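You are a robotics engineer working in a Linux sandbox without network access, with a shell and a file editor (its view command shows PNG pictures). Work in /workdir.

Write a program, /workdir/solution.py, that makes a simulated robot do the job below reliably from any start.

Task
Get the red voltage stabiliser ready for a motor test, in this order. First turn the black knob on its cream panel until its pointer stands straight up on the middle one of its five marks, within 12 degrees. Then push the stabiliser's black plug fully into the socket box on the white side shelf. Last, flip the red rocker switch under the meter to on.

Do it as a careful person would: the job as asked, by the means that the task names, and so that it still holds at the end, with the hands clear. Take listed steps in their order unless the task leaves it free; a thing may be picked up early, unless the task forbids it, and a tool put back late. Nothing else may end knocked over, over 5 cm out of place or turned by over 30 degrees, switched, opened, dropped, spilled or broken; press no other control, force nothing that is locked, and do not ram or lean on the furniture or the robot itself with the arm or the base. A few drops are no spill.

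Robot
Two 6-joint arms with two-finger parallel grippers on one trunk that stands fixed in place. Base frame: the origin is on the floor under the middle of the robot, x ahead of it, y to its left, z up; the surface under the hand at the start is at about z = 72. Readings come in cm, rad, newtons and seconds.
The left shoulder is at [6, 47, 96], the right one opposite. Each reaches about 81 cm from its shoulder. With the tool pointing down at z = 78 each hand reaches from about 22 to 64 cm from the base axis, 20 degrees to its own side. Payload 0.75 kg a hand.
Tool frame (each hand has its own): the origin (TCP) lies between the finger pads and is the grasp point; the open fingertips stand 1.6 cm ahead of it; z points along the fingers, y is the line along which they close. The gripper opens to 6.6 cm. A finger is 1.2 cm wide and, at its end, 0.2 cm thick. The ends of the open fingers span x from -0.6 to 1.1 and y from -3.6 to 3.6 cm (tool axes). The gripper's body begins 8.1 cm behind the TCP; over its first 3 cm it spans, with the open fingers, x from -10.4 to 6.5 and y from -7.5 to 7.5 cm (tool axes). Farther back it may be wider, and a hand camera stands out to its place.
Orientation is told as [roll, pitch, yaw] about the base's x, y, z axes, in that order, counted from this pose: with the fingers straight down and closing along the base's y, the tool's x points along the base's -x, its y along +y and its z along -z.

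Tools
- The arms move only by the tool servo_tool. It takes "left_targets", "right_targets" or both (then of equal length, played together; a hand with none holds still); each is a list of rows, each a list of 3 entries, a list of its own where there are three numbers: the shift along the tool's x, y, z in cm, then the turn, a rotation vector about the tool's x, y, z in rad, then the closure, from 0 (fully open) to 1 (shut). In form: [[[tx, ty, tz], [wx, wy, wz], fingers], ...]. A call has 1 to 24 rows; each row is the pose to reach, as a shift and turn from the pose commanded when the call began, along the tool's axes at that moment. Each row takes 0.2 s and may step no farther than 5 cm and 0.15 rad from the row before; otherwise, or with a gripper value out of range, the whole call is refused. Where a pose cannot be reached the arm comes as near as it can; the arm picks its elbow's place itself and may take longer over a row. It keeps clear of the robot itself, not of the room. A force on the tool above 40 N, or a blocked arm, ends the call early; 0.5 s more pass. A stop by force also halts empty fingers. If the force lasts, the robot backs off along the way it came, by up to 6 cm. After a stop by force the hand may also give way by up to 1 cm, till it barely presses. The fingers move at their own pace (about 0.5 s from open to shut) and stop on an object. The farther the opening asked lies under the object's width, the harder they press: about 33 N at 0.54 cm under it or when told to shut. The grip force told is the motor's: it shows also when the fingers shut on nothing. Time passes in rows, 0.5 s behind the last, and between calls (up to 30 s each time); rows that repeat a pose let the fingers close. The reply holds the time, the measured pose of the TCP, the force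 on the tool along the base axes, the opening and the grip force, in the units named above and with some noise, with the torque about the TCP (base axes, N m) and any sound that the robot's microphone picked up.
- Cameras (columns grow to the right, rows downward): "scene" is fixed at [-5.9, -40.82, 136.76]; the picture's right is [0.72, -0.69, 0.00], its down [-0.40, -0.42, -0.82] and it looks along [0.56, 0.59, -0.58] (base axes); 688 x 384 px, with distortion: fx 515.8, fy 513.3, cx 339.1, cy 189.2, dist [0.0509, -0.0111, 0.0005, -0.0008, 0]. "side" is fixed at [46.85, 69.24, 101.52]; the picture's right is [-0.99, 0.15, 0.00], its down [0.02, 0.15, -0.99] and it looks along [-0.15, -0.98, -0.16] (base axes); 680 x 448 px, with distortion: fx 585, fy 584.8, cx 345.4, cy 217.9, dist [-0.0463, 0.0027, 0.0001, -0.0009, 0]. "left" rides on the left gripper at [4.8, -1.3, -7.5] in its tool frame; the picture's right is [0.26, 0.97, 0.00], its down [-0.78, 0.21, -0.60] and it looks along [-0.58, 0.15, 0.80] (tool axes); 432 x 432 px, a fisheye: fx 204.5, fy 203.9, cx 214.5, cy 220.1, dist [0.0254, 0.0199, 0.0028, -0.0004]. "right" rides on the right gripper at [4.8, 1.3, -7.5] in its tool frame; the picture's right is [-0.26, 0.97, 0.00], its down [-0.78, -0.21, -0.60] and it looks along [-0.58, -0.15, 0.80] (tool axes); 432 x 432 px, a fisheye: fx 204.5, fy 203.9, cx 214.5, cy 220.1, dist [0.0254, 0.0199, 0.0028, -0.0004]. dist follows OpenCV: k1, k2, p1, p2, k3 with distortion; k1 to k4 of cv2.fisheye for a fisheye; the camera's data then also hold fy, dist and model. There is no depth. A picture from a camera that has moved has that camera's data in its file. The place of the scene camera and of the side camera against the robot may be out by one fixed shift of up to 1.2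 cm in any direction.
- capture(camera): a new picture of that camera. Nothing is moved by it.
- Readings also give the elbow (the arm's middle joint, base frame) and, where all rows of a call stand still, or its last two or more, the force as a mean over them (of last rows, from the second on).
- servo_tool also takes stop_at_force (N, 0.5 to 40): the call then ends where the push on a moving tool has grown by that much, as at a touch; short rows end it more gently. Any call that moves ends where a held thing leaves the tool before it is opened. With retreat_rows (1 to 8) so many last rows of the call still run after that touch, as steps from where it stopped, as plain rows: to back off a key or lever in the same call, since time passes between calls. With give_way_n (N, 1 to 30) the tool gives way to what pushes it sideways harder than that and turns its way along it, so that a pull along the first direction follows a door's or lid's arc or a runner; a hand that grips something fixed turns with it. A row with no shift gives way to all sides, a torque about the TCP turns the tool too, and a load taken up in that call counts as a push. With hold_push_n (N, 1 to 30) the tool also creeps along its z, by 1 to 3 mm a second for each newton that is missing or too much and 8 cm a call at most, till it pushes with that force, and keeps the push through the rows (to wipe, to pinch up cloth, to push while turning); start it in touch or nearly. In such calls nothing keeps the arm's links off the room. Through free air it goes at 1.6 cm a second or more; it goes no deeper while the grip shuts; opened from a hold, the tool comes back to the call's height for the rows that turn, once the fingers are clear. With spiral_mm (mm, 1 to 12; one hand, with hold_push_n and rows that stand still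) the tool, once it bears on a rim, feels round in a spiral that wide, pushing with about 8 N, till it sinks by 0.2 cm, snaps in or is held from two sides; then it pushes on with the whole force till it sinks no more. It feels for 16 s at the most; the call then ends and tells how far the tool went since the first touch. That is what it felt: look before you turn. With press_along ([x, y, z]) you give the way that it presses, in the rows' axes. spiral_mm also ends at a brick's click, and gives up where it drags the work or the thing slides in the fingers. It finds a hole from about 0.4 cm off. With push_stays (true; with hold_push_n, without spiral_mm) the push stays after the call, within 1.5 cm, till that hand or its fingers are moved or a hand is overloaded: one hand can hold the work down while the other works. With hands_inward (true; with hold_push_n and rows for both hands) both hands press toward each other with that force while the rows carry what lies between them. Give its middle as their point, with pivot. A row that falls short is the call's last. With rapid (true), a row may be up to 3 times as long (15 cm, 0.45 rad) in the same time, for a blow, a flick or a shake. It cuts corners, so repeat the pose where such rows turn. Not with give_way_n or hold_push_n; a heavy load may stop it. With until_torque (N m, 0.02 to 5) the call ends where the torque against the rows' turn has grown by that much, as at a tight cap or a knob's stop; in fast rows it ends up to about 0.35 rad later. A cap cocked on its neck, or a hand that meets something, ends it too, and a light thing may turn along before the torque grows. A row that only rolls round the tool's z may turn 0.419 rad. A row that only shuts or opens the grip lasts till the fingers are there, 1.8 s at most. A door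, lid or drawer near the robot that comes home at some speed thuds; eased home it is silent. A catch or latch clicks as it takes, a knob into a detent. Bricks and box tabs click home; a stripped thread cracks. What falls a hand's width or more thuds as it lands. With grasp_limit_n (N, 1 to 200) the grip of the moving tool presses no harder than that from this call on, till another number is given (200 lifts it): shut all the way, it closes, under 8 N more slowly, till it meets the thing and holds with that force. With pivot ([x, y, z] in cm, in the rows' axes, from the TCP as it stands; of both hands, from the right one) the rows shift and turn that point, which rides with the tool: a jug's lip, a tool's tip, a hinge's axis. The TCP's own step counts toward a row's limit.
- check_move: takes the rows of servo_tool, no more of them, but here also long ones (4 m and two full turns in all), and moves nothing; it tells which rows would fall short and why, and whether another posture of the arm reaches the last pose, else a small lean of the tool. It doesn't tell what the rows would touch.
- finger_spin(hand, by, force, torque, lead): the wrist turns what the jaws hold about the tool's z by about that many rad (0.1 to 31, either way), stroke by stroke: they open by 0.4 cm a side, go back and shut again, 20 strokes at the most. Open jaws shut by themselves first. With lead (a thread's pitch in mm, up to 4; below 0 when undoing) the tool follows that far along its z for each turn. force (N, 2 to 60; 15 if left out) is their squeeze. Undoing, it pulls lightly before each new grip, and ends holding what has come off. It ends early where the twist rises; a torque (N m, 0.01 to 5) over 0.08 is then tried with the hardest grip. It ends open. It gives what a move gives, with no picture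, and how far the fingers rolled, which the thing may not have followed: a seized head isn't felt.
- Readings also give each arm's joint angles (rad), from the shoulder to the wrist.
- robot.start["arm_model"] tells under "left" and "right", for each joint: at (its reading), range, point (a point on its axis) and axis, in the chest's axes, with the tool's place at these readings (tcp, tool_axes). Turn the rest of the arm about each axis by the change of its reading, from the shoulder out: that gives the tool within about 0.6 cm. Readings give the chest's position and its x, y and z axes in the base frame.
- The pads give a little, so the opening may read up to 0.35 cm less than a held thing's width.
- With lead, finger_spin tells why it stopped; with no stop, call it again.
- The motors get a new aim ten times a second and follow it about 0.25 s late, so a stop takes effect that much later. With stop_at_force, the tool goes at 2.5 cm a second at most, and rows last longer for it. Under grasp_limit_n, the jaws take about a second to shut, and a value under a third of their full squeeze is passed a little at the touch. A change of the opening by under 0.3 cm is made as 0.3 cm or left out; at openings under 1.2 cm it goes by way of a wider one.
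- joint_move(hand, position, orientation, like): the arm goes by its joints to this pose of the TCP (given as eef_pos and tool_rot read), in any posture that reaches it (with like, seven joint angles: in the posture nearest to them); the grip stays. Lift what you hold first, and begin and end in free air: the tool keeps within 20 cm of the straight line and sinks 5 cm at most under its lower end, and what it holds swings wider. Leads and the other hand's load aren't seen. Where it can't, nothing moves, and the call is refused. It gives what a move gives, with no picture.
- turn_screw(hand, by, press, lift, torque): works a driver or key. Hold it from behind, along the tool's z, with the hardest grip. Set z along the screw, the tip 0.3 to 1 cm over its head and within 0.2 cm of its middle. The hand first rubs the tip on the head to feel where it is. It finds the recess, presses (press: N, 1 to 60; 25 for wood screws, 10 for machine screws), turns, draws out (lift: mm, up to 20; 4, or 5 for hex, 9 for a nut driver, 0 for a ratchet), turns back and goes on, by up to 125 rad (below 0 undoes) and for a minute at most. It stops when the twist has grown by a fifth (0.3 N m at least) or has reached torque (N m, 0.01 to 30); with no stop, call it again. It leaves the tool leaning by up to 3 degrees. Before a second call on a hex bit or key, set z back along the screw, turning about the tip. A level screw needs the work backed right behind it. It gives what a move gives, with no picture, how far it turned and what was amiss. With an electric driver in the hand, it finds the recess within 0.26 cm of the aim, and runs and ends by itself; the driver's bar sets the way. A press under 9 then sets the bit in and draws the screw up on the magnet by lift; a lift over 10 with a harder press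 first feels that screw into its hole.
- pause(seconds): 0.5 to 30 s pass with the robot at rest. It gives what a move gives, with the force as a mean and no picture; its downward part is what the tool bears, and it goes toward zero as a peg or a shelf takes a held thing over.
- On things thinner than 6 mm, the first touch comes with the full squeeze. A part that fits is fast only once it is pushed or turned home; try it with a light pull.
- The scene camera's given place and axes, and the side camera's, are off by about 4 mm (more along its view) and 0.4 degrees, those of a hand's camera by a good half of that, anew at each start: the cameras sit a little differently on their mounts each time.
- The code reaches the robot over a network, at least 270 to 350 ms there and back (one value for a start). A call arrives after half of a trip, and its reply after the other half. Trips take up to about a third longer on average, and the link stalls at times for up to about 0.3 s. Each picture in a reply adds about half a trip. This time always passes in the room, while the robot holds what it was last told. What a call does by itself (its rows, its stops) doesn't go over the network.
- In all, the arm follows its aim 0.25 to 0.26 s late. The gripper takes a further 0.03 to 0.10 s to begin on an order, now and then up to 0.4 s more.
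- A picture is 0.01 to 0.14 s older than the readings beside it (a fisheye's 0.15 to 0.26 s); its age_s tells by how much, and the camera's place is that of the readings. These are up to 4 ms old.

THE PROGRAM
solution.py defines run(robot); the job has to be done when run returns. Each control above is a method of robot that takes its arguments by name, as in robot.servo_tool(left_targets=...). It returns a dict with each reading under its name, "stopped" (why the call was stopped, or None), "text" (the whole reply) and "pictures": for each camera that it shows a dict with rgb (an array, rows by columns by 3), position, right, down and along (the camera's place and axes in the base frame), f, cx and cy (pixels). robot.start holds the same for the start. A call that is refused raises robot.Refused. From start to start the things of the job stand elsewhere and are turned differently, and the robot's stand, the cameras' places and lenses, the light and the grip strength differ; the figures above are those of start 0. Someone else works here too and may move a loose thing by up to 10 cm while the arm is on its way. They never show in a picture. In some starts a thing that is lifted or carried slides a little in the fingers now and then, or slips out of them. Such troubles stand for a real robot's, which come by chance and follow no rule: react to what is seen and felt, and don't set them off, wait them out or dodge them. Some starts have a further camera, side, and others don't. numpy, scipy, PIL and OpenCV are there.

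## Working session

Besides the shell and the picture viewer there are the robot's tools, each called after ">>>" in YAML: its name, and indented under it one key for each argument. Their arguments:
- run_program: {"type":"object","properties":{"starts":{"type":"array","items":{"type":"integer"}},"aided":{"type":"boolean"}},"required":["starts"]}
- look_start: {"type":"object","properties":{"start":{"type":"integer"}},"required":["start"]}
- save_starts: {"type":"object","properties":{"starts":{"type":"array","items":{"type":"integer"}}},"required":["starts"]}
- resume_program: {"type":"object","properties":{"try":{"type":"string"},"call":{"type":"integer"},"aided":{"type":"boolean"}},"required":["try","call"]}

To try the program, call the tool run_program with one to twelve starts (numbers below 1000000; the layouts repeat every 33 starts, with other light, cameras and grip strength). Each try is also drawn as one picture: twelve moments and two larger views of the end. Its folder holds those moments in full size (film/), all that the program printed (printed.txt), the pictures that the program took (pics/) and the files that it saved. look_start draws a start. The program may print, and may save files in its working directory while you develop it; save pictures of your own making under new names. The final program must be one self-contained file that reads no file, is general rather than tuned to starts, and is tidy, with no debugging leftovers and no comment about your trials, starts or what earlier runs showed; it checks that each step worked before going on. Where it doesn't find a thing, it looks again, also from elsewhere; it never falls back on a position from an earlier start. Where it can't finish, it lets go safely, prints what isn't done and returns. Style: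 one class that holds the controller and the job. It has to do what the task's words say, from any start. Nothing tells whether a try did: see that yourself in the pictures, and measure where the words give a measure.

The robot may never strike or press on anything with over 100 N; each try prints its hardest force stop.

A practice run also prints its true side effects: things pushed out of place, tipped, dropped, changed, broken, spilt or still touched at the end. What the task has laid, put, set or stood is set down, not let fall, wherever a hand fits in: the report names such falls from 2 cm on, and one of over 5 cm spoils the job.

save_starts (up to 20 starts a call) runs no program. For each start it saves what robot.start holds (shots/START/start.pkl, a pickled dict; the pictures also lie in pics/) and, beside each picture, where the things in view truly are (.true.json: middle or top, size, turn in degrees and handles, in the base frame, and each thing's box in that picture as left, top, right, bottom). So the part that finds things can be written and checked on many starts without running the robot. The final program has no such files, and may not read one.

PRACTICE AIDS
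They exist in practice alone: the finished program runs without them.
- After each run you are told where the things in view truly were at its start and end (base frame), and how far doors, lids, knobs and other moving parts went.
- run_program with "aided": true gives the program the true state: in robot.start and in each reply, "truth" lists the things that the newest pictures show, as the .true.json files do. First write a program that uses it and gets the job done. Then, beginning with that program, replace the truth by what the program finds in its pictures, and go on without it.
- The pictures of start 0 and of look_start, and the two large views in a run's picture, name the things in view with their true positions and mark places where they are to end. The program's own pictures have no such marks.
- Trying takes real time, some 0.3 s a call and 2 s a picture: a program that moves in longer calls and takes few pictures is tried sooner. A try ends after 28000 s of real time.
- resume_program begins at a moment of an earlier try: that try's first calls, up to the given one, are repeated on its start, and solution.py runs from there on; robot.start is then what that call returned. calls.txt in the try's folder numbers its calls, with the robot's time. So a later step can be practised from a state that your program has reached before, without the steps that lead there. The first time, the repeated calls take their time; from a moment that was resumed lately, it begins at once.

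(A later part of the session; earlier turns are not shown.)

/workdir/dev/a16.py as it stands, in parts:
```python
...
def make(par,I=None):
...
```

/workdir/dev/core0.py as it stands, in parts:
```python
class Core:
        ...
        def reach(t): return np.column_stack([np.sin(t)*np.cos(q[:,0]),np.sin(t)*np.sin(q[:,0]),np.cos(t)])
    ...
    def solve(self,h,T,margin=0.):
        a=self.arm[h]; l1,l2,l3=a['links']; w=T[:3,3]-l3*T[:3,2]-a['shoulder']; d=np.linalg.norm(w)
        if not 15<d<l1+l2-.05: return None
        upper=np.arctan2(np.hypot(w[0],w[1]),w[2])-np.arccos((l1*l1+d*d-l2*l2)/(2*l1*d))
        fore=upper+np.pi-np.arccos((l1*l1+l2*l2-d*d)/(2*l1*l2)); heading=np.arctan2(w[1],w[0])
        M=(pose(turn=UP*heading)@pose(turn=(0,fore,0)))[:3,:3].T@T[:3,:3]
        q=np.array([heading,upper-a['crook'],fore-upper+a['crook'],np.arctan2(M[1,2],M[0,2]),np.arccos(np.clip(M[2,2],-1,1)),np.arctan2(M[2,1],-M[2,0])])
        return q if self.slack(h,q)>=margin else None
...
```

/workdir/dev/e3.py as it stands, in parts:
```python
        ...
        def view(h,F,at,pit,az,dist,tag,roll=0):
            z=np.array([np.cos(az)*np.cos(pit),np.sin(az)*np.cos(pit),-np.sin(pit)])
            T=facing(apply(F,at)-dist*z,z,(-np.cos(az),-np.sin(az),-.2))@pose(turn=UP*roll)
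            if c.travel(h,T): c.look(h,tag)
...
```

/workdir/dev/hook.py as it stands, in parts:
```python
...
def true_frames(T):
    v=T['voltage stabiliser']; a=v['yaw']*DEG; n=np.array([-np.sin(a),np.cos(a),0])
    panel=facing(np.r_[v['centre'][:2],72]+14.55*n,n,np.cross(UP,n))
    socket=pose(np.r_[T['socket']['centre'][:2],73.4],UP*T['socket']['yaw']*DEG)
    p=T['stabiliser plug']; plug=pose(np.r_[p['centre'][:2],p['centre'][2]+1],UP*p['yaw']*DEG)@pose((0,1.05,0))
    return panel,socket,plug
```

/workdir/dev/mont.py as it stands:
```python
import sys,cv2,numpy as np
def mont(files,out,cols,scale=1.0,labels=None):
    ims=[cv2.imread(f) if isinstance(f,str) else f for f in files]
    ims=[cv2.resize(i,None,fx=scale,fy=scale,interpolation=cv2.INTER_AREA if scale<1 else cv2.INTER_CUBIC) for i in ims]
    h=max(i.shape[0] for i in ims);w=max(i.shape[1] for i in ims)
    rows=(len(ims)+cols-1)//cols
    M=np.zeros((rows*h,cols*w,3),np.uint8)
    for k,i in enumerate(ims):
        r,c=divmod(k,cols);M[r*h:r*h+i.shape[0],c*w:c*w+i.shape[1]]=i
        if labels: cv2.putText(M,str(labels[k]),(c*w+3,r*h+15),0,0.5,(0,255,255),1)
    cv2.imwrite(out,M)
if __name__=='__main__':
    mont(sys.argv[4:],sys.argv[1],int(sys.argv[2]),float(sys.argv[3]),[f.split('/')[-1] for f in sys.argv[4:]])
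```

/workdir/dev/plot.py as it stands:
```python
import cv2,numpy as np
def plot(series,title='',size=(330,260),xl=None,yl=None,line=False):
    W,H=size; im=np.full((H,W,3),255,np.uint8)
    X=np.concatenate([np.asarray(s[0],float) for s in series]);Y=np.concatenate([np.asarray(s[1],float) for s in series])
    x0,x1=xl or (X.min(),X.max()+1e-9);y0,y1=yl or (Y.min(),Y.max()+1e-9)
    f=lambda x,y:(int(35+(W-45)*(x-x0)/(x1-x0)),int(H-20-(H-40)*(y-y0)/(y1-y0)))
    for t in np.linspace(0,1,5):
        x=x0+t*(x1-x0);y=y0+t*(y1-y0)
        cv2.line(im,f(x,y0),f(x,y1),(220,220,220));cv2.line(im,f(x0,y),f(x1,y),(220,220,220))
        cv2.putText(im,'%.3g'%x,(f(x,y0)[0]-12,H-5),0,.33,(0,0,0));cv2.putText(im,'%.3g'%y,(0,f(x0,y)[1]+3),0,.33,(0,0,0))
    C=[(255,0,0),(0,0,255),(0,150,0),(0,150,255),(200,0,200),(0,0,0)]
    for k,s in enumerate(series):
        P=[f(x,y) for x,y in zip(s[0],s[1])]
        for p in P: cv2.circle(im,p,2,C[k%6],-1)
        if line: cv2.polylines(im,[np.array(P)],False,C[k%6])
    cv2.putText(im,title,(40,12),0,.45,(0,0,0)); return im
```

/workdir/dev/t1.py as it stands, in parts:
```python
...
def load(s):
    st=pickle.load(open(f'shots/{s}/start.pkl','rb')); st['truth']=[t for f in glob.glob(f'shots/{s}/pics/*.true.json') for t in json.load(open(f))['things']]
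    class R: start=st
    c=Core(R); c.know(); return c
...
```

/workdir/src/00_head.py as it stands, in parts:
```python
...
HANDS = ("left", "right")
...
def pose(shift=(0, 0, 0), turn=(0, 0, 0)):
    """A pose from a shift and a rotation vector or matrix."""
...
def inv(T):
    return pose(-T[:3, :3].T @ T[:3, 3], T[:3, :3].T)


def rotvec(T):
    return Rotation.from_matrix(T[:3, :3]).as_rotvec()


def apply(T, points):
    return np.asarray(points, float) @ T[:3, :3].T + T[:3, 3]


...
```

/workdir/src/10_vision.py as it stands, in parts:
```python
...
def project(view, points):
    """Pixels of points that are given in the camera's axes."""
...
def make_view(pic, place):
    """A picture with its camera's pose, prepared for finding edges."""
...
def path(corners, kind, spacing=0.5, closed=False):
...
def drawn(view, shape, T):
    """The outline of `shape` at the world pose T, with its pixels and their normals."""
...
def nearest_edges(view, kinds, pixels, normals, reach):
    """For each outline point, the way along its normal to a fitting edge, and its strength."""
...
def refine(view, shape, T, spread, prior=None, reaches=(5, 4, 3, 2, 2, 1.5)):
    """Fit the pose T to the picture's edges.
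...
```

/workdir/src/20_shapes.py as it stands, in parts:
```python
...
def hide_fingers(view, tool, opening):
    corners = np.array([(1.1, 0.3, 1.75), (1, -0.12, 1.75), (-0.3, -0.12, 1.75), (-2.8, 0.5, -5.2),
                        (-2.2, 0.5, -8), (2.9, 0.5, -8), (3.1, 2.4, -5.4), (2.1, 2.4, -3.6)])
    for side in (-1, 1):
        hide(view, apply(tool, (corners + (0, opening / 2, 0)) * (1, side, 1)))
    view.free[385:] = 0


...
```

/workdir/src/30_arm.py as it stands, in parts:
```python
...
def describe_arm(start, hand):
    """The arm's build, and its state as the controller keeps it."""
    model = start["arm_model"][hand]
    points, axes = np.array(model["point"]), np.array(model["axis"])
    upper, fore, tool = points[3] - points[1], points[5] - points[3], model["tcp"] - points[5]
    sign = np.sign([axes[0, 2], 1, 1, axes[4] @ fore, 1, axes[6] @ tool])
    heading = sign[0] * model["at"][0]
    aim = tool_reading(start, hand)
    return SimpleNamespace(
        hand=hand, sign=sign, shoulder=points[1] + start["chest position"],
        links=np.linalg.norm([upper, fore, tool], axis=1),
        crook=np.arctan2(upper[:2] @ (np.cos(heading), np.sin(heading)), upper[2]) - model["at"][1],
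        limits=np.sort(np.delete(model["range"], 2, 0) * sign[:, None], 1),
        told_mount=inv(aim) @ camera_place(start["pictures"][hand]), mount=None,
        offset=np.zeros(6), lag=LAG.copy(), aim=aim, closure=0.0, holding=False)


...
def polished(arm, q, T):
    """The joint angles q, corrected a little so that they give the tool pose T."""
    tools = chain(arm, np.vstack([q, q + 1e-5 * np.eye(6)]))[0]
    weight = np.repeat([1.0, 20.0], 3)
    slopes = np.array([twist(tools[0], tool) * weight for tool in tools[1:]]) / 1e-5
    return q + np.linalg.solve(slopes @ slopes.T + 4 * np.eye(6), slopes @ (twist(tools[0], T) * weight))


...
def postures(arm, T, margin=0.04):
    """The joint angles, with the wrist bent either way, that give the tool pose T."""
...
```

```bash
cd /workdir && cat > dev/lib.py <<'EOF'
import sys,os,pickle,json,glob; sys.path.insert(0,'/workdir/dev')
for _f in sorted(glob.glob('/workdir/src/*.py')): exec(compile(open(_f).read(),_f,'exec'))
exec(open('/workdir/dev/hook.py').read()); exec(open('/workdir/dev/cam.py').read())
from mont import mont
from plot import plot
camT=camera_place; toolT=tool_reading
def loadstart(s):
    st=pickle.load(open(f'/workdir/shots/{s}/start.pkl','rb')); st['truth']=[t for f in glob.glob(f'/workdir/shots/{s}/pics/*.true.json') for t in json.load(open(f))['things']]
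    return st
def truth(s): return true_frames({t['name']:t for t in loadstart(s%33)['truth']})
def loadlog(run): return pickle.load(open(glob.glob(f'/workdir/runs/{run}*/log.pkl')[0],'rb'))
def overlay(view,shape,T,half=None,size=432,gain=1.4,others=(),label=None):
    o,px,n=drawn(view,shape,T)
    c=(px.min(0)+px.max(0))/2; half=half or max(20,(px.max(0)-px.min(0)).max()*.6); k=size/(2*half)
    M=np.array([[k,0,size/2-k*c[0]],[0,k,size/2-k*c[1]]])
    rgb=view.rgb[...,::-1]*gain; rgb=rgb.copy(); rgb[...,0]+=40*(1-view.free)
    im=np.clip(cv2.warpAffine(rgb,M,(size,size),flags=cv2.INTER_CUBIC),0,255).astype(np.uint8)
    for sh,TT,col in list(others)+[(shape,T,None)]:
        o,px,n=drawn(view,sh,TT)
        for p,kind in zip(px,o[:,6]):
            q=M@np.r_[p,1]; cv2.circle(im,(int(q[0]*16),int(q[1]*16)),18,col or [(0,255,0),(0,255,255),(255,0,255)][int(kind)],-1,cv2.LINE_AA,4)
    if label: cv2.putText(im,label,(3,13),0,.45,(255,255,0))
    return im
def startviews(st,cams=('scene','side','left','right')):
    V={}
    for k in cams:
        v=make_view(st['pictures'][k],camT(st['pictures'][k]))
        if k in HANDS: hide_fingers(v,toolT(st,k),6.6)
        V[k]=v
    return V
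EOF
git -C /workdir status >/dev/null 2>&1 || echo nogit
cat > dev/calib.py <<'EOF'
def calibrate(items,make,par,psig,spread,rounds=6,reach=(3,2,2,2,1.5,1.5),verbose=True):
    par=np.array(par,float); par0=par.copy(); psig=np.broadcast_to(psig,par.shape)
    for it in range(rounds):
        H=np.diag(1/psig**2); g=-(par-par0)/psig**2; Q=[]; blocks=[]
        for I in items:
            v=I['view']; sh=make(par,I); sp=I.get('spread',spread); I['T'],q,vis=refine(v,sh,I['T'],sp,I['prior'],reaches=(reach[min(it,len(reach)-1)],2,1.5))[:3]; I['q']=q; Q.append(q)
            o,px,n=drawn(v,sh,I['T']); way,st=nearest_edges(v,o[:,6],px,n,2); w=2*st/(1+(way/.7)**2)**2
            seen=inv(v.place)@I['T']; eye=inv(seen)[:3,3]
            A=np.column_stack([((project(v,apply(seen@pose(d[:3],d[3:]),o[:,:3]))-px)*n).sum(1) for d in 1e-4*np.eye(6)])/1e-4
            cols=[]
            for d in 1e-5*np.eye(len(par)):
                o2=make(par+d,I)(eye); cols.append(((project(v,apply(seen,o2[:,:3]))-px)*n).sum(1)/1e-5 if len(o2)==len(o) else np.zeros(len(o)))
            B=np.column_stack(cols); S=np.diag(1/np.square(sp)); off=inv(I['prior'])@I['T']
            Haa=np.linalg.inv((A.T*w)@A+S); Hab=(A.T*w)@B; ga=(A.T*w)@way-S@np.r_[off[:3,3],rotvec(off)]
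            H+=(B.T*w)@B-Hab.T@Haa@Hab; g+=(B.T*w)@way-Hab.T@Haa@ga; blocks.append((Haa,Hab,ga))
        d=np.linalg.solve(H,g); par=par+d
        for I,(Haa,Hab,ga) in zip(items,blocks):
            s=Haa@(ga-Hab@d); I['T']=I['T']@pose(s[:3],s[3:])
        if verbose: print(it,'quality',np.round([np.min(Q),np.mean(Q)],3),'step',np.abs(d).max().round(3))
    return par,np.sqrt(np.diag(np.linalg.inv(H)))
EOF
python - <<'EOF'
exec(open('dev/lib.py').read())
L=loadlog('006'); a=describe_arm(L[0]['rep'],'left'); aim=a.aim; n=0
for l in L[1:]:
    if 'call' in l:
        r=l['rep']; q=polished(a,np.delete(r['left_joint angles'],2)*a.sign,toolT(r,'left'))
        if l['call']=='servo_tool':
            rows=l['kw']['left_targets']; P=[aim@pose(x[0],x[1]) for x in rows]; aim=P[-1]; cmd=postures(a,P[-2])[0]
        else: print('   pause   q-prev',((q-prev)*1e3).round().astype(int))
        dq=q-(prev if n else q); prev=q; n+=1
    elif n<62: print('moved',(dq*1e3).round().astype(int),'cmd-q',((cmd-q)*1e3).round().astype(int),'short',(l['e']*1e3).round().astype(int))
    if n>=62: break
EOF
```

```text
nogit
moved [  3  -1 -15   9  24 -13] cmd-q [  4 -34 -11   1   2   2] short [-1 -1 -1 -2 -1  5]
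moved [ -2  -1  -4 -10   5  12] cmd-q [  1 -35   3   4  -7  -1] short [ 1  0  3  8 -6 -6]
moved [ 0  0 -1  6  0 -1] cmd-q [  1 -11  14   2 -10  -3] short [ 1  0  4  1 -6 -5]
moved [ 0  1  5  1 -1 -8] cmd-q [  1 -12  13   3 -15   0] short [ 1 -1 -1  0 -5  3]
   pause   q-prev [ 0  0 -2  1  0 -1]
moved [ -3  12   2   3 -19  -1] cmd-q [ -2   8  14  -1 -11   3] short [ 1 -5  1 -5  4  5]
moved [ 0 -1  3  4  7 -1] cmd-q [  2 -39  13  -5  -1   9] short [ 1 -4 -2 -8 -3  6]
moved [  3  -6  -5 -19 -13  20] cmd-q [ -1 -37  -7   7  -1  -5] short [ -2   1   4  11  10 -14]
moved [ -2   2   6  11  10 -21] cmd-q [-2  7 11  2 -1  7] short [ 0 -1 -2  0  0  7]
   pause   q-prev [ 0 -1  1  0 -1  0]
moved [ 31  26 -28 -31   3  58] cmd-q [ 4  8 -6  2 -1  1] short [ 0  1  1 -5  0  6]
moved [ 0  1  1 -6  9  8] cmd-q [  1   9  11   3 -10  -1] short [ 0  1  1  1 -9 -2]
moved [ 0  0 -1  2 -3 -2] cmd-q [  1 -14   5   1  -7   7] short [ 0  1  2 -1 -6  0]
moved [ 0 -1  2 -2  0  4] cmd-q [  1 -13  11   3 -13  -1] short [ 0  2  0  1 -6 -4]
   pause   q-prev [ 1  1 -6 -5  3  4]
moved [-39 -46  70  37 -36 -60] cmd-q [ -1 -32   2   8  -7  -3] short [  1   6  -9   6   7 -10]
moved [  1   4 -12   7  15 -11] cmd-q [ 2 10 -2  7 -9 -3] short [ 0  2  3 -1 -8  0]
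moved [  0  -1   8   5 -11  -5] cmd-q [ 2 13 -2 -4 -4  4] short [ 0  2 -4 -6  3  6]
moved [  0   1  -2 -14  -4  12] cmd-q [ 1 14 -4  4 -2 -7] short [ 0  1 -2  8  7 -7]
   pause   q-prev [ 0 -1  4  0 -3  0]
moved [-22 -21  88  12 -68 -20] cmd-q [  0 -34   3   5  -2  -3] short [ 1 -2  6 -2  2  0]
moved [ 4 -8 14 -2 -3  3] cmd-q [  0 -28  -5   4   3  -9] short [-3  5 -8  0  5 -4]
moved [-1  7 -3 -2  7 -3] cmd-q [-1 13 -9  7  0 -4] short [-1 -1 -5  2 -3 -1]
moved [ 0 -1 -6 -6 -4  8] cmd-q [ -3 -29  -8  13  -1 -14] short [-2  0  1  8  1 -8]
   pause   q-prev [ 2  0 -3 -7  0  8]
moved [  23   37 -120   19   93   -6] cmd-q [  2   9   5   4 -13   2] short [ -3  -4  13  -9 -13   9]
moved [ -3  -1   1 -14 -11  19] cmd-q [ -3 -32   7   9  -3  -8] short [  0  -3  11   5  -2 -10]
moved [ 0  0  1  6  4 -9] cmd-q [  0 -35  17   2  -8  -4] short [ 0 -3 10 -1 -5 -1]
moved [  0   0  15  11  -9 -17] cmd-q [  0 -37  12  -4  -4  10] short [  1  -3  -5 -13   4  16]
   pause   q-prev [ 0 -1  1  0  0  0]
moved [ 25 -11   9 -43  -3  49] cmd-q [  4 -35  12  -6  -5  11] short [ 3  2 -1 -3  4 19]
moved [ 3  2  3 -5 -7 21] cmd-q [ 4 10  5 -4 -2  9] short [ 0  1 -3  2 11 -2]
moved [ 0  0 -4  2 12 -6] cmd-q [  0 -12   6   2  -3   0] short [ 0  0  1  0 -1  4]
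moved [ 0  0  0 -2 -3 11] cmd-q [  1 -12  10   1  -2   2] short [ 0  0  1  2  1 -6]
   pause   q-prev [ 0  0  1 -1  0  1]
moved [-19  33 -60  33  34 -48] cmd-q [-2  5  0  4 -2 -5] short [ 1 -4 -6  2  2 -5]
moved [  0  -1  -7   9   7 -15] cmd-q [  2 -39   2  -3  -7   5] short [ 1 -4  2 -8 -5 10]
moved [  3  -3  -2 -14   3  12] cmd-q [ -1 -39  15   2 -12   0] short [-2 -1  4  7 -8 -3]
moved [ -2  -1   1   6 -10  -2] cmd-q [ -2 -17  18  -2 -10   4] short [0 0 3 1 2 0]
   pause   q-prev [ 0  0  1  0 -1  0]
moved [ 14  19  -5 -19  -7  25] cmd-q [  0   5   3   8 -12  -4] short [-4  0  1  6 -2 -4]
moved [-6  1 -1 12 -2 -9] cmd-q [  0 -18  20  -8 -12  10] short [ 2 -1  2 -6  0  5]
moved [  1  -1  12 -10  -6  15] cmd-q [  0 -17  10  12  -4 -14] short [  0   0 -10   4   6  -9]
moved [ 0  0 -7 -3  6  2] cmd-q [  0 -17   0  -1  -7  -2] short [  0   0  -3   7   0 -11]
   pause   q-prev [ 0 -1 -3 -1  0  1]
moved [-16 -45  59  13 -22 -35] cmd-q [ -2 -39  15  10  -9  -7] short [-2  0  5 11  3 -5]
moved [ 0  0  7  9  3 -5] cmd-q [ -4 -17  12  12  -6  -7] short [-2  0 -2  2  1  0]
moved [ -1  -1  -7  13   6 -11] cmd-q [ -4 -17   5   0 -13   1] short [  0   0   4 -11  -5  11]
moved [ 1  0  6 -8 -6  7] cmd-q [ -3 -17  10   9  -8  -9] short [-1  0 -2 -3  1  4]
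   pause   q-prev [ 0 -1  1  2 -1 -4]
moved [ -9 -20  35   6 -22  -8] cmd-q [ -4 -32   8   1  -7   1] short [ 1  7 -3 -8  1 10]
moved [  0   1   0 -14   2   8] cmd-q [-1 12  2  6 -9 -8] short [ 0  6 -3  5 -2  2]
moved [ 1  9 -3 -5 -2  5] cmd-q [ -3   9   2  10  -7 -10] short [-1 -3  0 10  0 -3]
moved [ -4  -1   1  30   6 -24] cmd-q [  1 -34   4 -10 -12  14] short [  3  -2  -1 -20  -6  21]
   pause   q-prev [ 0 -3 -3 -1  2  2]
moved [ 17  22 -47 -15  22  23] cmd-q [ 4 11 -7 -9  1  8] short [  4   2  -9 -15   7  19]
moved [  4   1  -3 -26   2  22] cmd-q [  4  12 -13   2   6   5] short [ 0  1 -6 11  5 -3]
moved [  1   3 -11   3  12   4] cmd-q [ 0 10 -7 -2 -1  7] short [-1 -2  5  8 -7 -7]
moved [ -1  -6  11   2 -10   1] cmd-q [  0 -31   2   4  -3  -1] short [ 0  4 -6  6  4 -8]
   pause   q-prev [ 0 -3  3  3  1 -4]
```

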